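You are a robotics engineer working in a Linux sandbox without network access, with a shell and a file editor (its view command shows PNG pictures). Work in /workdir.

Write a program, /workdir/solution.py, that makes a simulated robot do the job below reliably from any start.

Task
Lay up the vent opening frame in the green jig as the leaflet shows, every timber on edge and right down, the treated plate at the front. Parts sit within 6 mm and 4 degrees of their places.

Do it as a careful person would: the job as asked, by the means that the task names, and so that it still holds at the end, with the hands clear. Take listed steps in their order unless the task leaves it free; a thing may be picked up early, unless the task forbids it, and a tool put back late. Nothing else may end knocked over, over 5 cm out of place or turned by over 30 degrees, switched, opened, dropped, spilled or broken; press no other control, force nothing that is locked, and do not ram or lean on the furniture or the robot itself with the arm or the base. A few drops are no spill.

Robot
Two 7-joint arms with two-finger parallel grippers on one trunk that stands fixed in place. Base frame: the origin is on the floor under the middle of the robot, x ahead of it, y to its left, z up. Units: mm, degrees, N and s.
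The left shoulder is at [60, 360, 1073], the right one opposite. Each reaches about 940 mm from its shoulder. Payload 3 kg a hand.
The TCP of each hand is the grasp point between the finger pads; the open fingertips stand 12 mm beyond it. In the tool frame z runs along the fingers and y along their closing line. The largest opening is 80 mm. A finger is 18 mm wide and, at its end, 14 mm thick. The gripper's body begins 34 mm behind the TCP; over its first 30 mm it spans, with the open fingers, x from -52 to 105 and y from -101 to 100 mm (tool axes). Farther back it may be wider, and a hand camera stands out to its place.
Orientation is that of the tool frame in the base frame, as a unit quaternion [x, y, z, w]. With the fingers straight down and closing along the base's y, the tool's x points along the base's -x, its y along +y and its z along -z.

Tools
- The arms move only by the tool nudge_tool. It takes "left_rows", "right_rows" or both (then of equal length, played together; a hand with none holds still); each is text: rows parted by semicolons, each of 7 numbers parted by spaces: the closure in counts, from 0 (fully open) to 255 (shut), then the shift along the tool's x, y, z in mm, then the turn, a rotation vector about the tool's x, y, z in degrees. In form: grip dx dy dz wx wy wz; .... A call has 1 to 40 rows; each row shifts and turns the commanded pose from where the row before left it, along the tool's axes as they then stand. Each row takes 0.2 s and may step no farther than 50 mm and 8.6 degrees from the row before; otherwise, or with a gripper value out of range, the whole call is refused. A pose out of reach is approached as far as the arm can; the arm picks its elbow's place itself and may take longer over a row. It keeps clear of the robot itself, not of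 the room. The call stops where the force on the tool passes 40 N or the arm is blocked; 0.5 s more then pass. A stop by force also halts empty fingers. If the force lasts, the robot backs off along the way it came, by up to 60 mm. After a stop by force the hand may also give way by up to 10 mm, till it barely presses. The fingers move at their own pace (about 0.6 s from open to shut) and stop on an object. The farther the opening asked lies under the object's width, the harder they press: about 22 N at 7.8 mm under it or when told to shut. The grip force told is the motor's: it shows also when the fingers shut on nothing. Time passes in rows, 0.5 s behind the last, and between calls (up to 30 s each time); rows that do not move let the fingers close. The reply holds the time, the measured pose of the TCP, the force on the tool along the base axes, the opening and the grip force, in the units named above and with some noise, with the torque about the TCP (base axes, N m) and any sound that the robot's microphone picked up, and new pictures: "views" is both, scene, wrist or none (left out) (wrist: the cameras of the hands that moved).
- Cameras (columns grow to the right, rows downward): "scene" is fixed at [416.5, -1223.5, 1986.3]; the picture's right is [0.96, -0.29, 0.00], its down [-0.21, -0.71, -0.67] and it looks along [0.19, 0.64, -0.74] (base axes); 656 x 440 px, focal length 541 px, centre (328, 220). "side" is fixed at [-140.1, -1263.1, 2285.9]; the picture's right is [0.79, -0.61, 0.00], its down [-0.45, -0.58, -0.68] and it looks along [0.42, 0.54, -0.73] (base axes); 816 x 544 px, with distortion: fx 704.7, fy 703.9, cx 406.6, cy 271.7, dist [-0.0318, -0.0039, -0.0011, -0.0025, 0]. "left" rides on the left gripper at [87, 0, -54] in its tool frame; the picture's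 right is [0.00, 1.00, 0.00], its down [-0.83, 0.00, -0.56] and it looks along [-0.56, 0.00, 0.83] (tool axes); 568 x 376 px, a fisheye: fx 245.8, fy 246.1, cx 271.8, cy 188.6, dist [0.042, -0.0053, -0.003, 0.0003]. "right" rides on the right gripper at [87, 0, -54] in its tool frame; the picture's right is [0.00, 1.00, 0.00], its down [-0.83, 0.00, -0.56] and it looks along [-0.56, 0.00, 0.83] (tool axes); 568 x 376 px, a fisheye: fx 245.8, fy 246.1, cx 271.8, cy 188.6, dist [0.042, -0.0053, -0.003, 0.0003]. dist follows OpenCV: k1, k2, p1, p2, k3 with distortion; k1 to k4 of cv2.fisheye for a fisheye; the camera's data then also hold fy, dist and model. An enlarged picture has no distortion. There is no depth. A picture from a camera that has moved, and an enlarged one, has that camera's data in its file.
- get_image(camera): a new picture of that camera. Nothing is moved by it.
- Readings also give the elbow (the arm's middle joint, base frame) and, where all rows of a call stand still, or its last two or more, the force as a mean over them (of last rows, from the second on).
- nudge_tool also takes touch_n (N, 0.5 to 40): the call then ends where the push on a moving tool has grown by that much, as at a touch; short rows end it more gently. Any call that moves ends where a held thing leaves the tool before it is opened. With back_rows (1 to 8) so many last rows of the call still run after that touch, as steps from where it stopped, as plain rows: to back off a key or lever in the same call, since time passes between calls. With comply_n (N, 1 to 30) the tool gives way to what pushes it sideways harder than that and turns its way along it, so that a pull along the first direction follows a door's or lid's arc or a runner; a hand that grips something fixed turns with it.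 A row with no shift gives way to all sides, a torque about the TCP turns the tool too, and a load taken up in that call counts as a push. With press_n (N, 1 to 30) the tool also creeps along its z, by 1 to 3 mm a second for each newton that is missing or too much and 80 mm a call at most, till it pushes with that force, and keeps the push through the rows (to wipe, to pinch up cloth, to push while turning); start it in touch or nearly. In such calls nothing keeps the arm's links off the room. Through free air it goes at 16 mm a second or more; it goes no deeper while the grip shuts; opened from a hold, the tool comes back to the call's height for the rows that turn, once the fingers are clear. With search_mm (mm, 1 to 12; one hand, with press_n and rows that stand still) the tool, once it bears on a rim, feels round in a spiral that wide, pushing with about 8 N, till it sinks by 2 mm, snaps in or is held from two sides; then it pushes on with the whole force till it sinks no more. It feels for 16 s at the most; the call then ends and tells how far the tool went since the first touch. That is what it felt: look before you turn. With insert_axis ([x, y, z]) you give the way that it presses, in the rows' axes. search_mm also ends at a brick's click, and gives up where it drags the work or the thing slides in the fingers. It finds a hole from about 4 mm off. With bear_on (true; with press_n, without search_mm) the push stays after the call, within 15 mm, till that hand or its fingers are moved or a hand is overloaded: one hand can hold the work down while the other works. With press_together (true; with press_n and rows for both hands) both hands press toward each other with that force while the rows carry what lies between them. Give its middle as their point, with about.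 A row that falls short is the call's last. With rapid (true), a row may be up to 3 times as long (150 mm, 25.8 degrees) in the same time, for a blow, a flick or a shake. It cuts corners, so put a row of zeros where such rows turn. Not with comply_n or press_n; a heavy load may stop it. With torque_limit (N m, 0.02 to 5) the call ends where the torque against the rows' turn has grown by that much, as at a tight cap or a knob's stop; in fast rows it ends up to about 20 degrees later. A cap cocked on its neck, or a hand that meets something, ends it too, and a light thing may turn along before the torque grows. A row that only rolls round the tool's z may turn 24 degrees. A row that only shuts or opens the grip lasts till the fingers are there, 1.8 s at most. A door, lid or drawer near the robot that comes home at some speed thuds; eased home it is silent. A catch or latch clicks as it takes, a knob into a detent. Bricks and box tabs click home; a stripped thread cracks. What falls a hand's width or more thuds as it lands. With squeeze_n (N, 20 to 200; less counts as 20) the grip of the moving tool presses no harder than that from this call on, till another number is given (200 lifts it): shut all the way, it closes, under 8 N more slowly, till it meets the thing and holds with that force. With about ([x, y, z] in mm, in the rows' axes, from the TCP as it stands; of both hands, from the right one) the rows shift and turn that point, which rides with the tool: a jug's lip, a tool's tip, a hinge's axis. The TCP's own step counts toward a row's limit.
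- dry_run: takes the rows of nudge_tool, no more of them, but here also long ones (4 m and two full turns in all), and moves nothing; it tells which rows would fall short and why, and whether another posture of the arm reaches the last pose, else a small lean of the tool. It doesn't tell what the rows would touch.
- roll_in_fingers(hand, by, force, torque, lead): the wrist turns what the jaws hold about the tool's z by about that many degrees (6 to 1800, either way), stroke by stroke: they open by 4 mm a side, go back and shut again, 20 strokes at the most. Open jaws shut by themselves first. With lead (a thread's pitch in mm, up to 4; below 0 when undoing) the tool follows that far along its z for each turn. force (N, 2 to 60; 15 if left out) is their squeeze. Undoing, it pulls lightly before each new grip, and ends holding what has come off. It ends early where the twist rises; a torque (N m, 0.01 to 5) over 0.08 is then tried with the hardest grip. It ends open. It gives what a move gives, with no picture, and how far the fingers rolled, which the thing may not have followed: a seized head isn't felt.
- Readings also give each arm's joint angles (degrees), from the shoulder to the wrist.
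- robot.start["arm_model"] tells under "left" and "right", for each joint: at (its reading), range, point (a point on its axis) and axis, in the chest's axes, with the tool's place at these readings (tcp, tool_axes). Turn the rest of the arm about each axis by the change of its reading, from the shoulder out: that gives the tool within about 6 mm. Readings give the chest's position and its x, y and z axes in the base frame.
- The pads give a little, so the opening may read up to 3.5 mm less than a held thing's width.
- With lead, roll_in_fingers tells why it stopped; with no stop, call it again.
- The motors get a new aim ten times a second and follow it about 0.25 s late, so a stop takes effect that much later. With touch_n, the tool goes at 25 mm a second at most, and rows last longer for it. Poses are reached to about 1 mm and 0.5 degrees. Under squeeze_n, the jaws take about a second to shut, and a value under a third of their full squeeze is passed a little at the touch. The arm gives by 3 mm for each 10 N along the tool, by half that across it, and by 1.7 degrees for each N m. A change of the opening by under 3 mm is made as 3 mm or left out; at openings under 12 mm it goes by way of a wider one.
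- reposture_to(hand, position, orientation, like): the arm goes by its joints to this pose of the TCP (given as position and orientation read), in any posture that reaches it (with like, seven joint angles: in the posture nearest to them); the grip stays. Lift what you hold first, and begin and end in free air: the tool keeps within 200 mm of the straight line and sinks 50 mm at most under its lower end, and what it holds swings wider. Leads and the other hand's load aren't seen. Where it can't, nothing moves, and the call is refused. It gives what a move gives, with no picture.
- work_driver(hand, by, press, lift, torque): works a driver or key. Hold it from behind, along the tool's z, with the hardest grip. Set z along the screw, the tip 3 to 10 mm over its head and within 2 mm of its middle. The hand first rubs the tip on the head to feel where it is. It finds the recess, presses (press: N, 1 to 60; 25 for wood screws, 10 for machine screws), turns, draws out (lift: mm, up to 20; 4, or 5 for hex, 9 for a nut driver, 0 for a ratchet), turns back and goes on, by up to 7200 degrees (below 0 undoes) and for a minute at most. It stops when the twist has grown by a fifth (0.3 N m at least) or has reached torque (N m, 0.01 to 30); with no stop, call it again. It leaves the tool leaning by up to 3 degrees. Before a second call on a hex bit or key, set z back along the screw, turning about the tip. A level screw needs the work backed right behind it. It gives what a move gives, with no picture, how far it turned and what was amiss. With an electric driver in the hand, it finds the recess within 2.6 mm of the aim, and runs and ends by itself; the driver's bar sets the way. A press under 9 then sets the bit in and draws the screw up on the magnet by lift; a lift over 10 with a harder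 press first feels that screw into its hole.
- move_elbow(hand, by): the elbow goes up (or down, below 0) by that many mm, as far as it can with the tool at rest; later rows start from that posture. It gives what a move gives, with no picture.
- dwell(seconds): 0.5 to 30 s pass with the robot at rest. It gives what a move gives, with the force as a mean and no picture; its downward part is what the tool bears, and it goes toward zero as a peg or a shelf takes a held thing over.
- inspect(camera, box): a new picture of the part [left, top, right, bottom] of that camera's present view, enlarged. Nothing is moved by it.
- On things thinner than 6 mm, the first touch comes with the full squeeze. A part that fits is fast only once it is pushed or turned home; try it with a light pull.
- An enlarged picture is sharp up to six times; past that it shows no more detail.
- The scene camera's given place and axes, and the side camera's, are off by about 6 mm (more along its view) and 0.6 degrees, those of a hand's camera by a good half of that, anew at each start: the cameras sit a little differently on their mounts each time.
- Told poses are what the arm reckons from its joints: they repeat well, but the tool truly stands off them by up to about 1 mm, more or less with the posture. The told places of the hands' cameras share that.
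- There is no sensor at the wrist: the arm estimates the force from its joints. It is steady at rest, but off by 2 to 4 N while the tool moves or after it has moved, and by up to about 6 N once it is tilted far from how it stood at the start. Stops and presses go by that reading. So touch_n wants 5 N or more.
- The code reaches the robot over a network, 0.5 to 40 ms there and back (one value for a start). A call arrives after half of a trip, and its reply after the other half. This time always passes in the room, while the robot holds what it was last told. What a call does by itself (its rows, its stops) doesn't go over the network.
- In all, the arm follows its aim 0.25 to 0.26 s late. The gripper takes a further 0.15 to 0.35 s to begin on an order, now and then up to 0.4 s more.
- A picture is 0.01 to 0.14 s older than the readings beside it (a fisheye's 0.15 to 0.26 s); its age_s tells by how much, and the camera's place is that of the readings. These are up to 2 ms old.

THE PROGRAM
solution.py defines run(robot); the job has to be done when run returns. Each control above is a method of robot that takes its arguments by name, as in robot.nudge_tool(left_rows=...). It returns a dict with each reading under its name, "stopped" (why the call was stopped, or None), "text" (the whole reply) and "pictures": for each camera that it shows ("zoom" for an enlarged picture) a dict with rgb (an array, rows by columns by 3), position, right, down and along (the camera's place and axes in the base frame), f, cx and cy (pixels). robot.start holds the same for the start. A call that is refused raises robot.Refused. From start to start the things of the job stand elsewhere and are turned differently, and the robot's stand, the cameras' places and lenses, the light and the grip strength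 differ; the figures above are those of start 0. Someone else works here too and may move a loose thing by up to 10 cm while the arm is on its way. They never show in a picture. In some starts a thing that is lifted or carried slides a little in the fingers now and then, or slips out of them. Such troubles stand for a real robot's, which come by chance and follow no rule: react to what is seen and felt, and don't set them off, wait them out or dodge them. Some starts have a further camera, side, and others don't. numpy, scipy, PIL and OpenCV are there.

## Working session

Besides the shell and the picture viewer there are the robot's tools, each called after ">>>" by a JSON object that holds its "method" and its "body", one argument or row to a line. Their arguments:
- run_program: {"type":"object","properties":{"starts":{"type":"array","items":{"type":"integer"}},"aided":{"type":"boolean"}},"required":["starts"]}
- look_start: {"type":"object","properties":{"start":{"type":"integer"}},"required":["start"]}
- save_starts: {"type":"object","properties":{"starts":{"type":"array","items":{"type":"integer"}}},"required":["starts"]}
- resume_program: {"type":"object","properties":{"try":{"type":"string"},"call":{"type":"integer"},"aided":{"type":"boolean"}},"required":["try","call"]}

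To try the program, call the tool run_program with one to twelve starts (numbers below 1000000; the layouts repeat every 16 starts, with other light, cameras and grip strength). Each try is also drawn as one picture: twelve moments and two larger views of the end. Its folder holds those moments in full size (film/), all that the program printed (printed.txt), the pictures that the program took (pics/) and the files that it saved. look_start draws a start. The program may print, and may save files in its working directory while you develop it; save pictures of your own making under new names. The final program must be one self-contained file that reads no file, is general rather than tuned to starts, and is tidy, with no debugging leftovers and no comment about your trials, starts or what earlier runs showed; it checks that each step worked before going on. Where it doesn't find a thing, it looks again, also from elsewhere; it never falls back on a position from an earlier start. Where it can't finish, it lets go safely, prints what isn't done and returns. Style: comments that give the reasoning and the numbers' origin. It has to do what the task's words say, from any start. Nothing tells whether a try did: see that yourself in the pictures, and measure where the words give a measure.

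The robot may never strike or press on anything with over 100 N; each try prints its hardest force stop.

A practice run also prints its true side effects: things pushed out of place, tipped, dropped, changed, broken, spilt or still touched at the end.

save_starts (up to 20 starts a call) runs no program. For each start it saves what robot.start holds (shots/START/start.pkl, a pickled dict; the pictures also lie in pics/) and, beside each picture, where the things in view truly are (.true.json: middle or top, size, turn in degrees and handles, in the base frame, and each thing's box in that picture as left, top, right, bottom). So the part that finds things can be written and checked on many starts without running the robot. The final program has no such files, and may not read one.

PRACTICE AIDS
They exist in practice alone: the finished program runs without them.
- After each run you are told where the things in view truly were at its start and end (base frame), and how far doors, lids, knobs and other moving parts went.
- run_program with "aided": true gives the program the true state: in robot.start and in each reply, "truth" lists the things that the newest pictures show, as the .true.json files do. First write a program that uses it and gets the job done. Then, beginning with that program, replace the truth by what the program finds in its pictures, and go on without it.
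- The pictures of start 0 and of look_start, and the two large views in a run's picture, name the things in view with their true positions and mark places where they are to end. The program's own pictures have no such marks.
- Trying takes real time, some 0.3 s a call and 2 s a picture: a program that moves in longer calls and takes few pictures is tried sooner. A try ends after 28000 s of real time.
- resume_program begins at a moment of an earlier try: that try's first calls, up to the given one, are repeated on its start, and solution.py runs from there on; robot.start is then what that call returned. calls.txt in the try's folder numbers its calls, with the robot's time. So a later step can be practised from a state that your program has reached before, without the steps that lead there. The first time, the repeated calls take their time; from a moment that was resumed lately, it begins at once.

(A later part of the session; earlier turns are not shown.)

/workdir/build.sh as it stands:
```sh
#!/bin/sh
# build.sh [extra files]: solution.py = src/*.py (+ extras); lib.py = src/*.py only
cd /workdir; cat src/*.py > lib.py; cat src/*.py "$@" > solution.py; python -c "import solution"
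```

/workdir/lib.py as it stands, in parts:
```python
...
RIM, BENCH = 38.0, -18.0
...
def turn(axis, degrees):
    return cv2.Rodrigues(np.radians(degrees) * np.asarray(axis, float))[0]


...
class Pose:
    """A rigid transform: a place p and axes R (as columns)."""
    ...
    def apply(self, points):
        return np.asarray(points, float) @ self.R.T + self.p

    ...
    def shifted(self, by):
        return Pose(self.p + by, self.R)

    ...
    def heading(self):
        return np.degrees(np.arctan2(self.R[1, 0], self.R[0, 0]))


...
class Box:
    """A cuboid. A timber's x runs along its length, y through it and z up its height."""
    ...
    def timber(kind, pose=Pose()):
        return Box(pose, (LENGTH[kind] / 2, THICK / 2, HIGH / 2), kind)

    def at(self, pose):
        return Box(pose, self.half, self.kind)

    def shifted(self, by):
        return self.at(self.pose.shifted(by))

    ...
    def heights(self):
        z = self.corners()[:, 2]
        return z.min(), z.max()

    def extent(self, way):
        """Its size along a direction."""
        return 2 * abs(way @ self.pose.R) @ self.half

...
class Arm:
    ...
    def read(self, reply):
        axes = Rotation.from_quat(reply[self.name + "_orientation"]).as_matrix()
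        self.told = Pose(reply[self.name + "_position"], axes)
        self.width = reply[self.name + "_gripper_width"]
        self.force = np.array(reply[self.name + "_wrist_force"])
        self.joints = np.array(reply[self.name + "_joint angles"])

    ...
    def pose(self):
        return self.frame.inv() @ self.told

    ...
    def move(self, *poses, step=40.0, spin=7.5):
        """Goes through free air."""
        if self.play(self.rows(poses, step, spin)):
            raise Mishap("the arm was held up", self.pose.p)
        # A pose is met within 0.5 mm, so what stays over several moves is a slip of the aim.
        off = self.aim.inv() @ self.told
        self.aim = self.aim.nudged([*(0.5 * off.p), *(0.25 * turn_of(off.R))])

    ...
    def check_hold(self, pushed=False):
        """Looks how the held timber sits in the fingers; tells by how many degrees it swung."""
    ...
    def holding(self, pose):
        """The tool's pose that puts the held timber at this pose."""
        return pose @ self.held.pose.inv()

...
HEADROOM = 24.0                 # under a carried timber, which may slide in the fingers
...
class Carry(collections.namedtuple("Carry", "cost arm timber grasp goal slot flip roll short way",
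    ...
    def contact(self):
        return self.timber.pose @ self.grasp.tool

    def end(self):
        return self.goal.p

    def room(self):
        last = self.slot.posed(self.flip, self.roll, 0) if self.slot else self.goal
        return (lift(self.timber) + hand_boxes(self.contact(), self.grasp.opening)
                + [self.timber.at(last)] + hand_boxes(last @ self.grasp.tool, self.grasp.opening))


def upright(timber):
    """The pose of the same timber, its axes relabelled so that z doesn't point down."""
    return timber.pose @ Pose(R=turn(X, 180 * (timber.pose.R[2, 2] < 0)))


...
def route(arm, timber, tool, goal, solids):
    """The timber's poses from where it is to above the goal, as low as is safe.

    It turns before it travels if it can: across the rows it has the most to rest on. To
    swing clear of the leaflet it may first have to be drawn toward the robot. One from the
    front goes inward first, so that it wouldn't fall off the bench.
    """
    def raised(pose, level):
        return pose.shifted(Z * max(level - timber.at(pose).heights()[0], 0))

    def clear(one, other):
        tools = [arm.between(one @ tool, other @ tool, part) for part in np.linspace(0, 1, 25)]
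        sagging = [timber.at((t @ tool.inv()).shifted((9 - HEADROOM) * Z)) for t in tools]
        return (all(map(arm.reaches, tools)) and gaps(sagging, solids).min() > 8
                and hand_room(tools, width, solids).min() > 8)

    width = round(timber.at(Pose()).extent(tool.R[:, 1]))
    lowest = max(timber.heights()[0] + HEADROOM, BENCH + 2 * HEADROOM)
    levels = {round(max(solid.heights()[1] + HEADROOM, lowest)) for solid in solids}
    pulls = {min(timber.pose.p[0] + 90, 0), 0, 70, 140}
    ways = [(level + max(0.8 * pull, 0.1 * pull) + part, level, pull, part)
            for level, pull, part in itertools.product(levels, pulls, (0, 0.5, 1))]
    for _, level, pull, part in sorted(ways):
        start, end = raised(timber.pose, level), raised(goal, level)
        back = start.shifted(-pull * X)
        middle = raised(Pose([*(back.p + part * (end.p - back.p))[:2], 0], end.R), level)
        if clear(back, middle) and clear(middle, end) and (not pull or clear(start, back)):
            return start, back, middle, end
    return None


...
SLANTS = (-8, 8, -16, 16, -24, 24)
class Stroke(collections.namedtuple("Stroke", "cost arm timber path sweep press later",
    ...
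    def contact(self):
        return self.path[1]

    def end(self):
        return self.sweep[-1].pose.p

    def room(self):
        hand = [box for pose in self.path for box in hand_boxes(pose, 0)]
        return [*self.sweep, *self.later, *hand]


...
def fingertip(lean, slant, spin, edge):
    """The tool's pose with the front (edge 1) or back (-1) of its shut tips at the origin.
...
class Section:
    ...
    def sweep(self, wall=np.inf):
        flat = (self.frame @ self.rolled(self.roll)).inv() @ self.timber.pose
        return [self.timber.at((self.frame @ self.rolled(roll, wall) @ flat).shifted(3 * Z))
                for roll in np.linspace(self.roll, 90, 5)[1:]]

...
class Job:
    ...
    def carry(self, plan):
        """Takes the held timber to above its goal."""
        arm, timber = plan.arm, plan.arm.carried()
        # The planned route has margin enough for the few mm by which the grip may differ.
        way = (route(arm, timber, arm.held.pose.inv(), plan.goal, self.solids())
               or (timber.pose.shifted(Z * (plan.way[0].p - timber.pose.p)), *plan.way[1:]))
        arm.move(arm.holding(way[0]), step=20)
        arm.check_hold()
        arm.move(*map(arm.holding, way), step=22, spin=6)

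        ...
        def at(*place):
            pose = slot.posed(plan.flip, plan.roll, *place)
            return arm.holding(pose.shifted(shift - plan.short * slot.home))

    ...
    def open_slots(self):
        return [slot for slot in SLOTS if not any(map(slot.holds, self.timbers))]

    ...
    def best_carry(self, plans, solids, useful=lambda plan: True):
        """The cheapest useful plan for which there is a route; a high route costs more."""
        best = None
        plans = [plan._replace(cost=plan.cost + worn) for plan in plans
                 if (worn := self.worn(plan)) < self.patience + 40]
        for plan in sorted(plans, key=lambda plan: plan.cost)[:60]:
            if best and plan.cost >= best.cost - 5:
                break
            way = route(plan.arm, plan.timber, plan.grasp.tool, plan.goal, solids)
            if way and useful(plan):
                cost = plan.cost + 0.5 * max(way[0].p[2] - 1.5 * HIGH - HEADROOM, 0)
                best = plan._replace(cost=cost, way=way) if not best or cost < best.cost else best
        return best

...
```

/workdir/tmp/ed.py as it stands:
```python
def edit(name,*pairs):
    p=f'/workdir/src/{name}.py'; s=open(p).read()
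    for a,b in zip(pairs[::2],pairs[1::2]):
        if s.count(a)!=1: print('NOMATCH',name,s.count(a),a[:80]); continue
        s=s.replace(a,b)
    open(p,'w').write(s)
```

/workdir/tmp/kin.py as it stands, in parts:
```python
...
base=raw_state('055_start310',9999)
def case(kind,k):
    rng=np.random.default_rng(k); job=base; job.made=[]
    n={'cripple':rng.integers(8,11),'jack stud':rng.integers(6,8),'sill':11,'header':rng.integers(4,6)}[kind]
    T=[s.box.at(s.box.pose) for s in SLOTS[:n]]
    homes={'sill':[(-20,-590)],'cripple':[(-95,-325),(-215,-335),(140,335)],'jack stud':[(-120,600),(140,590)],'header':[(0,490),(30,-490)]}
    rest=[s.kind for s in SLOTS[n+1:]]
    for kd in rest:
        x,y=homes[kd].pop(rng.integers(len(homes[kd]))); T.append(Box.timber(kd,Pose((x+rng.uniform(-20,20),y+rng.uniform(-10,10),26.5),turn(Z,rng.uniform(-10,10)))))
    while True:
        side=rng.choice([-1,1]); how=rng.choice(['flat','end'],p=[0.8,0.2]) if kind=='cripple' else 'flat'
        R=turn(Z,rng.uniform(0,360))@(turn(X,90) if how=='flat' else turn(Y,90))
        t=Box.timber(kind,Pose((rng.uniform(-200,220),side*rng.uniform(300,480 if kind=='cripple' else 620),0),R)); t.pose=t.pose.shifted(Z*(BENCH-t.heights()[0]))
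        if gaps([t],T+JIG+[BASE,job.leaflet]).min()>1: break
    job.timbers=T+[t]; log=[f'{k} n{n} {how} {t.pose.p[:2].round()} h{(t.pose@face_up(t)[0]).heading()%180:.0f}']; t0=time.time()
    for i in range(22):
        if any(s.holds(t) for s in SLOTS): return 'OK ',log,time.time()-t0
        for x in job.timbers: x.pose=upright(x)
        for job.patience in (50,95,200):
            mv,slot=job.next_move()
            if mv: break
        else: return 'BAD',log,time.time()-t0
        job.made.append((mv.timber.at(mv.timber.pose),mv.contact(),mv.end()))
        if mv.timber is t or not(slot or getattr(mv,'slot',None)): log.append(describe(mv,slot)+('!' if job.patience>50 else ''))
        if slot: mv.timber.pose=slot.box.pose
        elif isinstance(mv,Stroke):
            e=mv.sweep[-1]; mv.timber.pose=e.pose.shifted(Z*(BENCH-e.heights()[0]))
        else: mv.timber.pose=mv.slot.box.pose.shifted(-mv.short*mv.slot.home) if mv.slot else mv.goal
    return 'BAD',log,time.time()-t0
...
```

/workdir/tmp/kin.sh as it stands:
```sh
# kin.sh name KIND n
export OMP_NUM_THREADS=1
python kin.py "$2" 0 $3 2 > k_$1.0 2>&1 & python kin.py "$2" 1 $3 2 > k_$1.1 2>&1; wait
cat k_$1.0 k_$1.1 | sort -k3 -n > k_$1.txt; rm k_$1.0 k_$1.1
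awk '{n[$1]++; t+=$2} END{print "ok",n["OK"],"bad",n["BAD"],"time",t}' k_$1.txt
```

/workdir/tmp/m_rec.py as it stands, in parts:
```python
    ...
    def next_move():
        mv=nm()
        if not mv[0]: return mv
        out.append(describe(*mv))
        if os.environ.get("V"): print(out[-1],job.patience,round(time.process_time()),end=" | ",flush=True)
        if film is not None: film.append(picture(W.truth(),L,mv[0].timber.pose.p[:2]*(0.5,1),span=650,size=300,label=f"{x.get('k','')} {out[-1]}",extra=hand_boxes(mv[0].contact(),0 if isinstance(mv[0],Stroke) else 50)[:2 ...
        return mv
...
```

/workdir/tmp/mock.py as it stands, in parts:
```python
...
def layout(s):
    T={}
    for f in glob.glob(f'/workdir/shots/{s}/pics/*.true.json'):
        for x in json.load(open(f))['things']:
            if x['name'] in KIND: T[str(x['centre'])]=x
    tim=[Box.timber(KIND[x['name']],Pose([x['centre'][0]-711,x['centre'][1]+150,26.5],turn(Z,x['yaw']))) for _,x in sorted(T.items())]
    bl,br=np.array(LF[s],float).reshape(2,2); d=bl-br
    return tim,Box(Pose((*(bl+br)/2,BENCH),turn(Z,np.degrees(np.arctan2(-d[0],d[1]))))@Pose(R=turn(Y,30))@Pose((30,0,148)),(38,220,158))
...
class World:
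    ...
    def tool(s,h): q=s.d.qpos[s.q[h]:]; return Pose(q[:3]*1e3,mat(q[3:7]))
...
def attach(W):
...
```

```bash
cd /workdir/tmp; cat > far.py <<'E'
# planner only: whole job on each layout; prints the carries of timbers far from the shoulder
import sys; A=sys.argv[1:]; sys.argv=sys.argv[:1]
from mock import *
from m_rec import describe
def fresh(s):
    T,L=layout(s); W=World(T,L,np.random.default_rng(s)); job=attach(W)
    m=np.array([t.pose.p[:2] for t in job.timbers]); job.area=np.array([m.min(0)+(20,0),np.maximum(m.max(0),(214,0))]); return job
if __name__=='__main__':
  for s in map(int,A):
    job=fresh(s); n=0
    while job.open_slots() and n<30:
        n+=1
        for x in job.timbers: x.pose=upright(x)
        for job.patience in (50,95,200):
            mv,slot=job.next_move()
            if mv: break
        else: print(s,'BAD'); break
        job.made.append((mv.timber.at(mv.timber.pose),mv.contact(),mv.end()))
        if not slot and not isinstance(mv,Stroke):
            d=np.linalg.norm((mv.timber.pose.p-mv.arm.shoulder)[:2])
            if d>770: print(s,n,f'd={d:.0f}',mv.timber.kind,mv.timber.pose.p[:2].round(),round(mv.timber.pose.heading()),'lean',round(np.degrees(np.arccos(-mv.contact().R[2,2]))),'slot' if mv.slot else 'aside',[ (p.p-(0,0,26.5)).round().astype(int).tolist() for p in mv.way],flush=True)
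        if slot: mv.timber.pose=slot.box.pose
        elif isinstance(mv,Stroke):
            e=mv.sweep[-1]; mv.timber.pose=e.pose.shifted(Z*(BENCH-e.heights()[0]))
        else: mv.timber.pose=mv.slot.box.pose.shifted(-mv.short*mv.slot.home) if mv.slot else mv.goal
    print(s,'moves',n,flush=True)
E
export OMP_NUM_THREADS=1; (python far.py 0 1 2 3 4 5 6 7 > far0.txt 2>&1 & python far.py 8 9 10 11 12 13 14 15 > far1.txt 2>&1; wait); cat far0.txt far1.txt
```

```text
/workdir/tmp/far.py:21: RuntimeWarning: invalid value encountered in arccos
  if d>770: print(s,n,f'd={d:.0f}',mv.timber.kind,mv.timber.pose.p[:2].round(),round(mv.timber.pose.heading()),'lean',round(np.degrees(np.arccos(-mv.contact().R[2,2]))),'slot' if mv.slot else 'aside',[ (p.p-(0,0,26.5)).round().astype(int).tolist() for p in mv.way],flush=True)
Traceback (most recent call last):
  File "/workdir/tmp/far.py", line 21, in <module>
    if d>770: print(s,n,f'd={d:.0f}',mv.timber.kind,mv.timber.pose.p[:2].round(),round(mv.timber.pose.heading()),'lean',round(np.degrees(np.arccos(-mv.contact().R[2,2]))),'slot' if mv.slot else 'aside',[ (p.p-(0,0,26.5)).round().astype(int).tolist() for p in mv.way],flush=True)
                                                                                                                        ~~~~~^^^^^^^^^^^^^^^^^^^^^^^^^^^^^^^^^^^^^^^^^^^^^
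ValueError: cannot convert float NaN to integer
8 10 d=866 jack stud [212. 588.] 15 lean 20 aside [[212, 588, 48], [212, 588, 48], [212, 588, 48], [-106, 352, 48]]
8 11 d=783 jack stud [-106.  352.] 0 lean 0 slot [[-106, 352, 131], [-106, 352, 131], [-106, 352, 143], [-39, -179, 148]]
8 16 d=800 cripple [129. 330.] -1 lean 0 slot [[129, 330, 131], [129, 330, 131], [129, 330, 131], [-103, 0, 136]]
8 moves 17
9 4 d=784 king stud [ 124. -328.] 1 lean 10 slot [[124, -328, 113], [124, -328, 113], [124, -328, 125], [1, -219, 148]]
9 11 d=785 jack stud [-103.  352.] 0 lean 0 slot [[-103, 352, 113], [-243, 352, 113], [-243, 352, 125], [-39, -179, 148]]
9 14 d=778 cripple [107. 333.] 9 lean 0 slot [[107, 333, 131], [107, 333, 131], [107, 333, 131], [-76, 140, 136]]
9 moves 17
10 4 d=784 king stud [ 125. -322.] 0 lean 0 slot [[125, -322, 113], [125, -322, 113], [125, -322, 125], [1, -219, 148]]
10 11 d=784 jack stud [-105.  353.] 0 lean 0 slot [[-105, 353, 131], [-105, 353, 131], [-105, 353, 143], [-39, -179, 148]]
/workdir/tmp/far.py:21: RuntimeWarning: invalid value encountered in arccos
  if d>770: print(s,n,f'd={d:.0f}',mv.timber.kind,mv.timber.pose.p[:2].round(),round(mv.timber.pose.heading()),'lean',round(np.degrees(np.arccos(-mv.contact().R[2,2]))),'slot' if mv.slot else 'aside',[ (p.p-(0,0,26.5)).round().astype(int).tolist() for p in mv.way],flush=True)
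Traceback (most recent call last):
  File "/workdir/tmp/far.py", line 21, in <module>
    if d>770: print(s,n,f'd={d:.0f}',mv.timber.kind,mv.timber.pose.p[:2].round(),round(mv.timber.pose.heading()),'lean',round(np.degrees(np.arccos(-mv.contact().R[2,2]))),'slot' if mv.slot else 'aside',[ (p.p-(0,0,26.5)).round().astype(int).tolist() for p in mv.way],flush=True)
                                                                                                                        ~~~~~^^^^^^^^^^^^^^^^^^^^^^^^^^^^^^^^^^^^^^^^^^^^^
ValueError: cannot convert float NaN to integer
```

```bash
cd /workdir/tmp; sed -i 's/np.arccos(-mv.contact().R\[2,2\])/np.arccos(min(1,-mv.contact().R[2,2]))/' far.py
export OMP_NUM_THREADS=1; (python far.py 0 1 2 3 4 5 6 7 > far0.txt 2>&1 & python far.py 8 9 10 11 12 13 14 15 > far1.txt 2>&1; wait); cat far0.txt far1.txt | grep -v "king stud \[ 1[0-9][0-9]. -3" | grep -v "jack stud \[-1"
```

```text
0 10 d=780 jack stud [124. 604.] 11 lean 0 aside [[124, 604, 48], [124, 604, 48], [124, 604, 48], [-103, 350, 48]]
0 17 d=808 sill [  68. -580.] -4 lean 10 slot [[68, -580, 131], [68, -580, 131], [10, -289, 143], [-48, 1, 148]]
0 moves 17
1 8 d=770 header [-129.  356.] 15 lean 0 slot [[-129, 356, 131], [-129, 356, 131], [-129, 356, 143], [80, 2, 148]]
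1 14 d=791 cripple [117. 321.] 4 lean 10 slot [[117, 321, 131], [117, 321, 131], [117, 321, 131], [-76, 140, 136]]
1 17 d=816 sill [  64. -604.] 11 lean 15 slot [[64, -604, 131], [64, -604, 131], [8, -301, 143], [-48, 1, 148]]
1 moves 17
2 1 d=872 cripple [204. 340.] -1 lean 25 aside [[204, 340, 113], [204, 340, 113], [99, 449, 113], [-6, 559, 113]]
2 9 d=780 header [-106.  349.] 0 lean 0 slot [[-106, 349, 131], [-106, 349, 131], [-106, 349, 143], [80, 2, 148]]
2 11 d=804 jack stud [149. 589.] -14 lean 5 aside [[149, 589, 113], [149, 589, 113], [149, 589, 113], [-106, 349, 113]]
2 18 d=778 sill [  24. -596.] 6 lean 0 slot [[24, -596, 131], [24, -596, 131], [-12, -298, 143], [-48, 1, 148]]
2 moves 18
3 2 d=771 top plate [  96. -400.] 2 lean 5 slot [[96, -400, 112], [96, -400, 112], [152, 2, 126], [152, 2, 126]]
3 8 d=776 header [-121.  357.] 0 lean 0 slot [[-121, 357, 131], [-121, 357, 131], [-121, 357, 143], [80, 2, 148]]
3 10 d=791 jack stud [135. 601.] 15 lean 0 aside [[135, 601, 48], [135, 601, 48], [135, 601, 48], [-81, 357, 48]]
3 11 d=804 jack stud [-81. 357.] 15 lean 10 slot [[-81, 357, 131], [-81, 357, 131], [-81, 357, 143], [-39, -179, 148]]
3 16 d=825 cripple [155. 334.] 1 lean 10 slot [[155, 334, 131], [155, 334, 131], [155, 334, 131], [-103, 0, 136]]
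3 moves 17
4 10 d=802 jack stud [149. 558.] 2 lean 5 aside [[149, 558, 48], [149, 558, 48], [149, 558, 48], [-78, 353, 48]]
4 11 d=804 jack stud [-78. 353.] 0 lean 10 slot [[-78, 353, 131], [-78, 353, 131], [-78, 353, 143], [-39, -179, 148]]
4 12 d=790 cripple [118. 332.] 0 lean 10 slot [[118, 332, 131], [118, 332, 131], [118, 332, 131], [-76, 140, 136]]
4 moves 17
5 10 d=875 jack stud [221. 579.] -4 lean 25 aside [[221, 579, 48], [221, 579, 48], [221, 579, 48], [-75, 352, 48]]
5 11 d=805 jack stud [-75. 352.] 0 lean 10 slot [[-75, 352, 131], [-75, 352, 131], [-75, 352, 143], [-39, -179, 148]]
5 16 d=801 cripple [132. 344.] -2 lean 5 slot [[132, 344, 131], [132, 344, 131], [132, 344, 131], [-103, 0, 136]]
5 moves 17
6 1 d=879 cripple [206. 314.] 4 lean 20 aside [[206, 314, 48], [206, 314, 48], [206, 314, 48], [95, 323, 48]]
6 9 d=771 header [-125.  353.] 15 lean 0 slot [[-125, 353, 131], [-125, 353, 131], [-125, 353, 143], [80, 2, 148]]
6 12 d=798 jack stud [-85. 353.] 0 lean 5 slot [[-85, 353, 131], [-85, 353, 131], [-85, 353, 143], [-39, -179, 148]]
6 18 d=788 sill [  38. -592.] -2 lean 5 slot [[38, -592, 131], [38, -592, 131], [-5, -295, 143], [-48, 1, 148]]
6 moves 18
7 14 d=794 cripple [125. 339.] 1 lean 15 slot [[125, 339, 131], [125, 339, 131], [125, 339, 131], [-76, 140, 136]]
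7 moves 17
8 10 d=866 jack stud [212. 588.] 15 lean 20 aside [[212, 588, 48], [212, 588, 48], [212, 588, 48], [-106, 352, 48]]
8 16 d=800 cripple [129. 330.] -1 lean 0 slot [[129, 330, 131], [129, 330, 131], [129, 330, 131], [-103, 0, 136]]
8 moves 17
9 14 d=778 cripple [107. 333.] 9 lean 0 slot [[107, 333, 131], [107, 333, 131], [107, 333, 131], [-76, 140, 136]]
9 moves 17
10 16 d=804 cripple [134. 337.] -6 lean 0 slot [[134, 337, 131], [134, 337, 131], [134, 337, 131], [-103, 0, 136]]
10 moves 17
11 5 d=809 header [ 110. -486.] 3 lean 10 slot [[110, -486, 131], [110, -486, 131], [100, -242, 144], [90, 2, 149]]
11 10 d=790 jack stud [133. 604.] 9 lean 0 aside [[133, 604, 48], [133, 604, 48], [133, 604, 48], [-108, 353, 48]]
11 16 d=810 cripple [136. 320.] -13 lean 10 slot [[136, 320, 131], [136, 320, 131], [136, 320, 131], [-103, 0, 136]]
11 moves 17
12 8 d=771 header [-125.  354.] 15 lean 0 slot [[-125, 354, 131], [-125, 354, 131], [-125, 354, 143], [80, 2, 148]]
12 10 d=863 jack stud [208. 589.] -18 lean 15 aside [[208, 589, 48], [208, 589, 48], [208, 589, 48], [-105, 354, 48]]
12 16 d=809 cripple [139. 337.] -14 lean 5 slot [[139, 337, 131], [139, 337, 131], [139, 337, 131], [-103, 0, 136]]
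12 17 d=771 sill [  36. -561.] 1 lean 0 slot [[36, -561, 131], [36, -561, 131], [36, -561, 143], [-48, 1, 148]]
12 moves 17
13 1 d=872 cripple [201. 322.] -6 lean 20 aside [[201, 322, 113], [201, 322, 113], [-9, 564, 113], [-9, 564, 113]]
13 9 d=811 header [-69. 354.] 0 lean 10 slot [[-69, 354, 131], [-69, 354, 131], [-69, 354, 143], [80, 2, 148]]
13 11 d=823 jack stud [168. 583.] 20 lean 10 aside [[168, 583, 48], [168, 583, 48], [50, 469, 48], [-69, 354, 48]]
13 12 d=811 jack stud [-69. 354.] 0 lean 10 slot [[-69, 354, 131], [-69, 354, 131], [-69, 354, 143], [-39, -179, 148]]
13 moves 18
14 2 d=802 top plate [ 129. -397.] 1 lean 5 slot [[129, -397, 113], [129, -397, 113], [129, -397, 127], [152, 2, 127]]
14 5 d=799 header [ 102. -477.] 6 lean 5 slot [[102, -477, 131], [102, -477, 131], [96, -238, 144], [90, 2, 149]]
14 8 d=790 header [-103.  360.] 15 lean 5 slot [[-103, 360, 131], [-90, 360, 131], [-90, 360, 143], [80, 2, 148]]
14 10 d=822 jack stud [167. 594.] -7 lean 10 aside [[167, 594, 48], [167, 594, 48], [167, 594, 48], [-83, 360, 48]]
14 11 d=804 jack stud [-83. 360.] 0 lean 10 slot [[-83, 360, 131], [-83, 360, 131], [-83, 360, 143], [-39, -179, 148]]
14 16 d=830 cripple [162. 339.] 5 lean 10 slot [[162, 339, 131], [162, 339, 131], [162, 339, 131], [-103, 0, 136]]
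14 moves 17
15 8 d=779 header [-111.  352.] 0 lean 0 slot [[-111, 352, 131], [-111, 352, 131], [-111, 352, 143], [80, 2, 148]]
15 10 d=802 jack stud [146. 604.] 28 lean 5 aside [[146, 604, 48], [146, 604, 48], [146, 604, 48], [-111, 352, 48]]
15 16 d=834 cripple [162. 324.] 1 lean 10 slot [[162, 324, 131], [162, 324, 131], [162, 324, 131], [-103, 0, 136]]
15 17 d=798 sill [  56. -578.] -8 lean 5 slot [[56, -578, 131], [56, -578, 131], [4, -289, 143], [-48, 1, 148]]
15 moves 17
```

```bash
cd /workdir/tmp; cat ed.py; cat > e12.py <<'E'
from ed import edit
edit('f_plan','''    swing clear of the leaflet it may first have to be drawn toward the robot. One from the
    front goes inward first, so that it wouldn't fall off the bench.
    """''','''    swing clear of the leaflet it may first have to be drawn toward the robot. One from the
    front goes inward first, so that it wouldn't fall off the bench. A cripple would tumble,
    even out of reach, so it stays low as far toward the middle of the bench as there is room.
    """''',
'''    width = round(timber.at(Pose()).extent(tool.R[:, 1]))
    lowest = max(timber.heights()[0] + HEADROOM, BENCH + 2 * HEADROOM)
    levels = {round(max(solid.heights()[1] + HEADROOM, lowest)) for solid in solids}
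    pulls = {min(timber.pose.p[0] + 90, 0), 0, 70, 140}
    ways = [(level + max(0.8 * pull, 0.1 * pull) + part, level, pull, part)
            for level, pull, part in itertools.product(levels, pulls, (0, 0.5, 1))]
    for _, level, pull, part in sorted(ways):
        start, end = raised(timber.pose, level), raised(goal, level)
        back = start.shifted(-pull * X)
        middle = raised(Pose([*(back.p + part * (end.p - back.p))[:2], 0], end.R), level)
        if clear(back, middle) and clear(middle, end) and (not pull or clear(start, back)):
            return start, back, middle, end
    return None
''','''    def onward(origin):
        pulls = {min(origin.p[0] + 90, 0), 0, 70, 140}
        ways = [(level + max(0.8 * pull, 0.1 * pull) + part, level, pull, part)
                for level, pull, part in itertools.product(levels, pulls, (0, 0.5, 1))]
        for _, level, pull, part in sorted(ways):
            start, end = raised(origin, level), raised(goal, level)
            back = start.shifted(-pull * X)
            middle = raised(Pose([*(back.p + part * (end.p - back.p))[:2], 0], end.R), level)
            if clear(back, middle) and clear(middle, end) and (not pull or clear(start, back)):
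                return start, back, middle, end
        return None

    width = round(timber.at(Pose()).extent(tool.R[:, 1]))
    lowest = max(timber.heights()[0] + HEADROOM, BENCH + 2 * HEADROOM)
    levels = {round(max(solid.heights()[1] + HEADROOM, lowest)) for solid in solids}
    plain = onward(timber.pose)
    low = timber.pose.shifted(HEADROOM * Z)
    inward = np.clip(low.p[0], -90, 0) - low.p[0]
    if plain and timber.kind == "cripple" and abs(inward) > 20:
        for drawn in (low.shifted(share * inward * X) for share in (1, 0.5, 0.25)):
            if clear(low, drawn) and (way := onward(drawn)) and clear(drawn, way[0]):
                return low, drawn, *way
    return plain
''')
edit('g_job','''        arm.move(arm.holding(way[0]), step=20)
        arm.check_hold()
        arm.move(*map(arm.holding, way), step=22, spin=6)''','''        arm.move(*map(arm.holding, way[:-3]), step=20)
        arm.check_hold()
        arm.move(*map(arm.holding, way[-4:]), step=22, spin=6)''',
'max(way[0].p[2] - 1.5','max(way[-4].p[2] - 1.5')
E
python e12.py; cd ..; ./build.sh; cd tmp; export OMP_NUM_THREADS=1; cp far0.txt far0.old; cp far1.txt far1.old; sed -i "s/if d>770:/if mv.timber.kind=='cripple' and len(mv.way)>4 or d>770:/" far.py;  (python far.py 0 1 2 3 4 5 6 7 > far0.txt 2>&1 & python far.py 8 9 10 11 12 13 14 15 > far1.txt 2>&1; wait); cat far0.txt far1.txt | grep "cripple\|moves" | cut -c1-170
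```

```text
def edit(name,*pairs):
    p=f'/workdir/src/{name}.py'; s=open(p).read()
    for a,b in zip(pairs[::2],pairs[1::2]):
        if s.count(a)!=1: print('NOMATCH',name,s.count(a),a[:80]); continue
        s=s.replace(a,b)
    open(p,'w').write(s)
0 12 d=760 cripple [ 87. 328.] 1 lean 0 slot [[87, 328, 24], [0, 328, 24], [0, 328, 131], [0, 328, 131], [0, 328, 131], [-76, 140, 136]]
0 16 d=551 cripple [-112. -324.] -1 lean 0 slot [[-112, -324, 24], [-90, -324, 24], [-90, -324, 131], [-90, -324, 131], [-90, -324, 131], [-103, 0, 136]]
0 moves 17
1 14 d=791 cripple [117. 321.] 4 lean 10 slot [[117, 321, 24], [0, 321, 24], [0, 321, 131], [0, 321, 131], [0, 321, 131], [-76, 140, 136]]
1 16 d=441 cripple [-229. -336.] -4 lean 0 slot [[-229, -336, 24], [-90, -336, 24], [-90, -336, 131], [-90, -336, 131], [-90, -336, 131], [-103, 0, 136]]
1 moves 17
2 1 d=872 cripple [204. 340.] -1 lean 25 aside [[204, 340, 24], [102, 340, 24], [102, 340, 113], [102, 340, 113], [102, 340, 113], [-6, 559, 113]]
2 13 d=547 cripple [-119. -334.] -2 lean 0 slot [[-119, -334, 24], [-90, -334, 24], [-90, -334, 131], [-90, -334, 131], [-90, -334, 131], [-76, -140, 136]]
2 17 d=435 cripple [-226. -305.] -8 lean 0 slot [[-226, -305, 23], [-192, -305, 23], [-192, -305, 131], [-90, -305, 131], [-90, -305, 131], [-103, 0, 136]]
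2 moves 18
3 12 d=554 cripple [-111. -334.] 5 lean 0 slot [[-111, -334, 24], [-90, -334, 24], [-90, -334, 131], [-90, -334, 131], [-90, -334, 131], [-76, -140, 136]]
3 14 d=482 cripple [-201. -383.] 3 lean 0 slot [[-201, -383, 24], [-90, -383, 24], [-90, -383, 131], [-90, -383, 131], [-90, -383, 131], [-76, 140, 136]]
3 16 d=825 cripple [155. 334.] 1 lean 10 slot [[155, 334, 24], [0, 334, 24], [0, 334, 131], [0, 334, 131], [0, 334, 131], [-103, 0, 136]]
3 moves 17
4 12 d=790 cripple [118. 332.] 0 lean 10 slot [[118, 332, 24], [0, 332, 24], [0, 332, 131], [0, 332, 131], [0, 332, 131], [-76, 140, 136]]
4 moves 17
5 14 d=476 cripple [-195. -346.] 1 lean 0 slot [[-195, -346, 24], [-90, -346, 24], [-90, -346, 131], [-90, -346, 131], [-90, -346, 131], [-76, 140, 136]]
5 16 d=801 cripple [132. 344.] -2 lean 5 slot [[132, 344, 24], [0, 344, 24], [0, 344, 131], [0, 344, 131], [0, 344, 131], [-103, 0, 136]]
5 moves 17
6 1 d=879 cripple [206. 314.] 4 lean 20 aside [[206, 314, 24], [103, 314, 24], [103, 314, 48], [103, 314, 48], [103, 314, 48], [95, 323, 48]]
6 13 d=769 cripple [ 95. 323.] 0 lean 0 slot [[95, 323, 24], [0, 323, 24], [0, 323, 131], [0, 323, 131], [0, 323, 131], [-76, 140, 136]]
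6 17 d=461 cripple [-205. -328.] 1 lean 0 slot [[-205, -328, 24], [-90, -328, 24], [-90, -328, 131], [-90, -328, 131], [-90, -328, 131], [-103, 0, 136]]
6 moves 18
7 14 d=794 cripple [125. 339.] 1 lean 15 slot [[125, 339, 24], [0, 339, 24], [0, 339, 131], [0, 339, 131], [0, 339, 131], [-76, 140, 136]]
7 16 d=446 cripple [-221. -328.] -16 lean 0 slot [[-221, -328, 24], [-90, -328, 24], [-90, -328, 131], [-90, -328, 131], [-90, -328, 131], [-103, 0, 136]]
7 moves 17
8 14 d=455 cripple [-226. -371.] -23 lean 0 slot [[-226, -371, 24], [-90, -371, 24], [-90, -371, 131], [-90, -371, 131], [-90, -371, 131], [-76, 140, 136]]
8 16 d=800 cripple [129. 330.] -1 lean 0 slot [[129, 330, 24], [0, 330, 24], [0, 330, 131], [0, 330, 131], [0, 330, 131], [-103, 0, 136]]
8 moves 17
9 14 d=778 cripple [107. 333.] 9 lean 0 slot [[107, 333, 25], [0, 333, 25], [0, 333, 131], [0, 333, 131], [0, 333, 131], [-76, 140, 136]]
9 16 d=442 cripple [-223. -321.] -18 lean 0 slot [[-223, -321, 24], [-90, -321, 24], [-90, -321, 131], [-90, -321, 131], [-90, -321, 131], [-103, 0, 136]]
9 moves 17
10 14 d=445 cripple [-225. -339.] 3 lean 0 slot [[-225, -339, 24], [-90, -339, 24], [-90, -339, 131], [-90, -339, 131], [-90, -339, 131], [-76, 140, 136]]
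10 16 d=804 cripple [134. 337.] -6 lean 0 slot [[134, 337, 24], [0, 337, 24], [0, 337, 131], [0, 337, 131], [0, 337, 131], [-103, 0, 136]]
10 moves 17
11 12 d=543 cripple [-118. -313.] 1 lean 0 slot [[-118, -313, 23], [-90, -313, 23], [-90, -313, 131], [-90, -313, 131], [-90, -313, 131], [-76, -140, 136]]
11 14 d=435 cripple [-228. -315.] 0 lean 0 slot [[-228, -315, 24], [-90, -315, 24], [-90, -315, 131], [-90, -315, 131], [-90, -315, 131], [-76, 140, 136]]
11 16 d=810 cripple [136. 320.] -13 lean 10 slot [[136, 320, 24], [0, 320, 24], [0, 320, 131], [0, 320, 131], [0, 320, 131], [-103, 0, 136]]
11 moves 17
12 14 d=445 cripple [-225. -338.] -6 lean 0 slot [[-225, -338, 24], [-90, -338, 24], [-90, -338, 131], [-90, -338, 131], [-90, -338, 131], [-76, 140, 136]]
12 16 d=809 cripple [139. 337.] -14 lean 5 slot [[139, 337, 24], [0, 337, 24], [0, 337, 131], [0, 337, 131], [0, 337, 131], [-103, 0, 136]]
12 moves 17
13 1 d=872 cripple [201. 322.] -6 lean 20 aside [[201, 322, 24], [151, 322, 24], [151, 322, 113], [151, 322, 113], [-9, 564, 113], [-9, 564, 113]]
13 17 d=477 cripple [-189. -329.] 11 lean 0 slot [[-189, -329, 24], [-90, -329, 24], [-90, -329, 131], [-90, -329, 131], [-90, -329, 131], [-103, 0, 136]]
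13 moves 18
14 14 d=484 cripple [-203. -394.] -9 lean 0 slot [[-203, -394, 23], [-90, -394, 23], [-90, -394, 131], [-90, -394, 131], [-90, -394, 131], [-76, 140, 136]]
14 16 d=830 cripple [162. 339.] 5 lean 10 slot [[162, 339, 24], [0, 339, 24], [0, 339, 131], [0, 339, 131], [0, 339, 131], [-103, 0, 136]]
14 moves 17
15 14 d=442 cripple [-231. -348.] -2 lean 0 slot [[-231, -348, 24], [-90, -348, 24], [-90, -348, 131], [-90, -348, 131], [-90, -348, 131], [-76, 140, 136]]
15 16 d=834 cripple [162. 324.] 1 lean 10 slot [[162, 324, 24], [0, 324, 24], [0, 324, 131], [0, 324, 131], [0, 324, 131], [-103, 0, 136]]
15 moves 17
```

```bash
cd /workdir/tmp; python - <<'E'
s=open('kin.py').read()
s=s.replace("def case(kind,k):\n","def case(kind,k):\n    far=kind=='far'; kind='cripple' if far else kind\n")
s=s.replace("        t=Box.timber(kind,Pose((rng.uniform(-200,220),side*rng.uniform(300,480 if kind=='cripple' else 620),0),R))","        t=Box.timber(kind,Pose((rng.uniform(150,270),rng.uniform(285,400),0) if far else (rng.uniform(-200,220),side*rng.uniform(300,480 if kind=='cripple' else 620),0),R))")
s=s.replace("p=[0.8,0.2])","p=[0.5,0.5] if far else [0.8,0.2])")
open('kin.py','w').write(s)
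E
time sh kin.sh far0 far 60; grep BAD k_far0.txt | cut -c1-200
```

```text
ok 36 bad 24 time 268
BAD 1s 0 n10 end [238. 348.] h128
BAD 2s 6 n9 end [225. 299.] h66
BAD 3s 12 n9 end [215. 297.] h91 | lcr>-86,322
BAD 3s 19 n9 end [224. 335.] h167 | lcr>-86,322
BAD 1s 20 n10 flat [268. 365.] h126
BAD 5s 21 n8 end [252. 365.] h165
BAD 5s 23 n8 end [252. 393.] h105
BAD 3s 28 n9 end [248. 379.] h29 | lcr>-86,322
BAD 1s 29 n10 end [268. 384.] h132
BAD 2s 31 n9 flat [268. 366.] h123
BAD 9s 34 n8 end [254. 400.] h154
BAD 5s 35 n8 end [240. 325.] h142
BAD 7s 37 n8 end [269. 373.] h54 | lcr>-86,322
BAD 3s 40 n9 flat [246. 355.] h83 | lcr>-86,322
BAD 3s 41 n9 end [253. 324.] h174 | lcr>-86,322
BAD 9s 42 n8 flat [257. 375.] h79 | lcr>-86,337
BAD 1s 45 n10 end [221. 332.] h17
BAD 4s 47 n8 end [223. 335.] h26
BAD 6s 49 n8 end [251. 313.] h155 | lcr>-86,322
BAD 1s 50 n10 end [217. 331.] h113
BAD 2s 51 n9 end [238. 355.] h119
BAD 1s 53 n10 end [233. 400.] h25
BAD 8s 54 n8 end [230. 363.] h166 | lcr>-86,322
BAD 7s 57 n8 flat [253. 371.] h54 | lcr>-86,322
real	2m17.053s
user	4m24.861s
sys	0m0.105s
```

```bash
cd /workdir/tmp; cat > e13.py <<'E'
from ed import edit
edit('f_strokes','''    axis = abs(timber.pose.R[2]).argmax()
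    up = timber.pose.R[:, axis] * np.sign(timber.pose.R[2, axis])
    parts = (0, -0.5, 0.5, -0.85, 0.85) if abs(way @ timber.pose.R[:, 0]) > 0.7 else (0,)
    options = []
    for part, heading, lean, slant in itertools.product(
            parts, range(0, 360, 30), (0, -15, 15, -30, 30), SLANTS[:2]):
        top = timber.pose.apply(X * part * (timber.half[0] - 20)) + up * timber.half[axis]
        frame = Pose(top, turn(Z, timber.pose.heading() + heading))
        points = np.array([14 * Z, 0 * Z, travel * way]) @ frame.R
        tip = fingertip(lean, slant, 0, np.sign(lean))
        options.append((20 * abs(part) + 0.5 * abs(lean) + (heading % 90 > 0), frame, points, tip))
''','''    axis, along = (abs(direction @ timber.pose.R).argmax() for direction in (Z, way))
    middle = timber.pose.apply(np.eye(3)[axis] * timber.half * np.sign(timber.pose.R[2]))
    span = timber.pose.R[:, along] * max(timber.half[along] - 20, 0)
    options = []
    for part, heading in itertools.product((0, -0.5, 0.5, -0.85, 0.85), range(0, 360, 30)):
        frame = Pose(middle + part * span, turn(Z, np.degrees(np.arctan2(way[1], way[0])) + heading))
        points = np.array([14 * Z, 0 * Z, travel * way]) @ frame.R
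        options += [(20 * abs(part) + 0.5 * abs(lean) + 0.5 * abs(slant) - 4 + (heading % 90 > 0),
                     frame, points, fingertip(lean, slant, 0, np.sign(lean)))
                    for lean in range(-45, 46, 15) for slant in SLANTS[:4]]
''')
E
python e13.py; cd ..; ./build.sh; cd tmp; time sh kin.sh far1 far 60; grep BAD k_far1.txt | cut -c1-200; grep OK k_far1.txt | cut -c1-220 | head -40
```

```text
ok 56 bad 4 time 384
BAD 3s 20 n10 flat [268. 365.] h126
BAD 4s 31 n9 flat [268. 366.] h123
BAD 6s 41 n9 end [253. 324.] h174 | lcr>-86,322
BAD 8s 49 n8 end [251. 313.] h155 | lcr>-86,322
OK  5s 0 n10 end [238. 348.] h128 | lcr:drag24 | lcr>-86,397 | lcr>-86,397 | lcr
OK  7s 1 n9 flat [215. 323.] h1 | lcr>-86,322 | lcr:drag33 | lcr>74,427 | lcr
OK  4s 2 n10 end [202. 362.] h144 | lcr:drag15 | lcr>-86,397 | lcr>-86,397 | lcr
OK  6s 3 n10 flat [169. 369.] h82 | lcr:drag4 | lcr>-86,412 | lcr>-86,412 | lcr
OK  6s 4 n10 flat [171. 385.] h19 | lcr>-86,412 | lcr>-86,412 | lcr
OK  3s 5 n10 end [202. 397.] h174 | lcr:drag15 | lcr>74,487 | lcr
OK  6s 6 n9 end [225. 299.] h66 | lcr:drag26 | lcr>-86,397 | lcr>-86,397 | lcr
OK  2s 7 n10 end [249. 377.] h92 | lcr>74,382 | lcr
OK  1s 8 n10 end [181. 353.] h62 | lcr>-46,457 | lcr
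OK  7s 9 n9 flat [184. 375.] h177 | lcr>-86,412 | lcr>-86,412 | lcr
OK  2s 10 n10 end [219. 372.] h32 | lcr>74,487 | lcr
OK  9s 11 n8 end [167. 376.] h9 | lcr>74,487 | lcr
OK  7s 12 n9 end [215. 297.] h91 | lcr>-86,322 | lcr:drag28 | lcr>74,382 | lcr
OK  3s 13 n10 end [150. 390.] h131 | lcr>-86,397 | lcr>-86,397 | lcr
OK  9s 14 n8 end [198. 343.] h175 | lcr:drag15 | lcr>74,487 | lcr
OK  6s 15 n10 flat [191. 338.] h169 | lcr:drag16 | lcr>-86,412 | lcr>-86,412 | lcr
OK  3s 16 n9 end [268. 361.] h75 | lcr>74,367 | lcr
OK  7s 17 n10 flat [223. 370.] h64 | lcr:drag19 | lcr>-86,412 | lcr>-86,412 | lcr
OK  5s 18 n10 end [219. 340.] h142 | lcr:drag16 | lcr>-86,397 | lcr>-86,397 | lcr
OK  7s 19 n9 end [224. 335.] h167 | lcr>-86,322 | lcr:drag24 | lcr>74,487 | lcr
OK  12s 21 n8 end [252. 365.] h165 | lcr:drag117! | lcr:drag15 | lcr>-86,397 | lcr>-86,397 | lcr
OK  5s 22 n10 end [207. 323.] h108 | lcr:drag16 | lcr>-86,397 | lcr>-86,397 | lcr
OK  7s 23 n8 end [252. 393.] h105 | lcr:drag24 | lcr>74,412 | lcr
OK  6s 24 n9 end [199. 393.] h166 | lcr:drag15 | lcr>-86,397 | lcr>-86,397 | lcr
OK  5s 25 n9 end [215. 354.] h143 | lcr:drag15 | lcr>-86,397 | lcr>-86,397 | lcr
OK  4s 26 n10 end [170. 349.] h138 | lcr:drag5 | lcr>-86,397 | lcr>-86,397 | lcr
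OK  9s 27 n8 end [186. 326.] h57 | lcr>74,367 | lcr
OK  9s 28 n9 end [248. 379.] h29 | lcr:drag34 | lcr>74,487 | lcr>-86,322 | rcr | rcr:home14
OK  8s 29 n10 end [268. 384.] h132 | lcr:drag138! | lcr:drag24 | lcr>-86,397 | lcr>-86,397 | lcr
OK  8s 30 n8 end [207. 373.] h51 | lcr>74,487 | lcr
OK  2s 32 n10 end [231. 380.] h78 | lcr>74,382 | lcr
OK  5s 33 n10 flat [159. 393.] h54 | lcr>-86,412 | lcr>-86,412 | lcr
OK  17s 34 n8 end [254. 400.] h154 | lcr:drag111! | lcr:drag5 | lcr>-86,397 | lcr>-86,397 | lcr
OK  11s 35 n8 end [240. 325.] h142 | lcr:drag115! | lcr>-86,397 | lcr>-86,397 | lcr
OK  8s 36 n9 flat [199. 361.] h28 | lcr:drag16 | lcr>-86,412 | lcr>-86,412 | lcr
OK  10s 37 n8 end [269. 373.] h54 | lcr>-86,322 | lcr:drag40 | lcr>74,487 | lcr
OK  9s 38 n8 end [198. 345.] h151 | lcr:drag15 | lcr>-86,397 | lcr>-86,397 | lcr
OK  3s 39 n10 end [177. 393.] h144 | lcr>-86,397 | lcr>-86,397 | lcr
OK  6s 40 n9 flat [246. 355.] h83 | lcr>-86,322 | lcr:drag40 | lcr>74,382 | lcr
OK  19s 42 n8 flat [257. 375.] h79 | lcr>-86,337 | lcr:drag131! | lcr:drag15 | lcr>-86,412 | lcr>-86,412 | lcr
real	3m10.735s
user	6m18.295s
sys	0m0.104s
```

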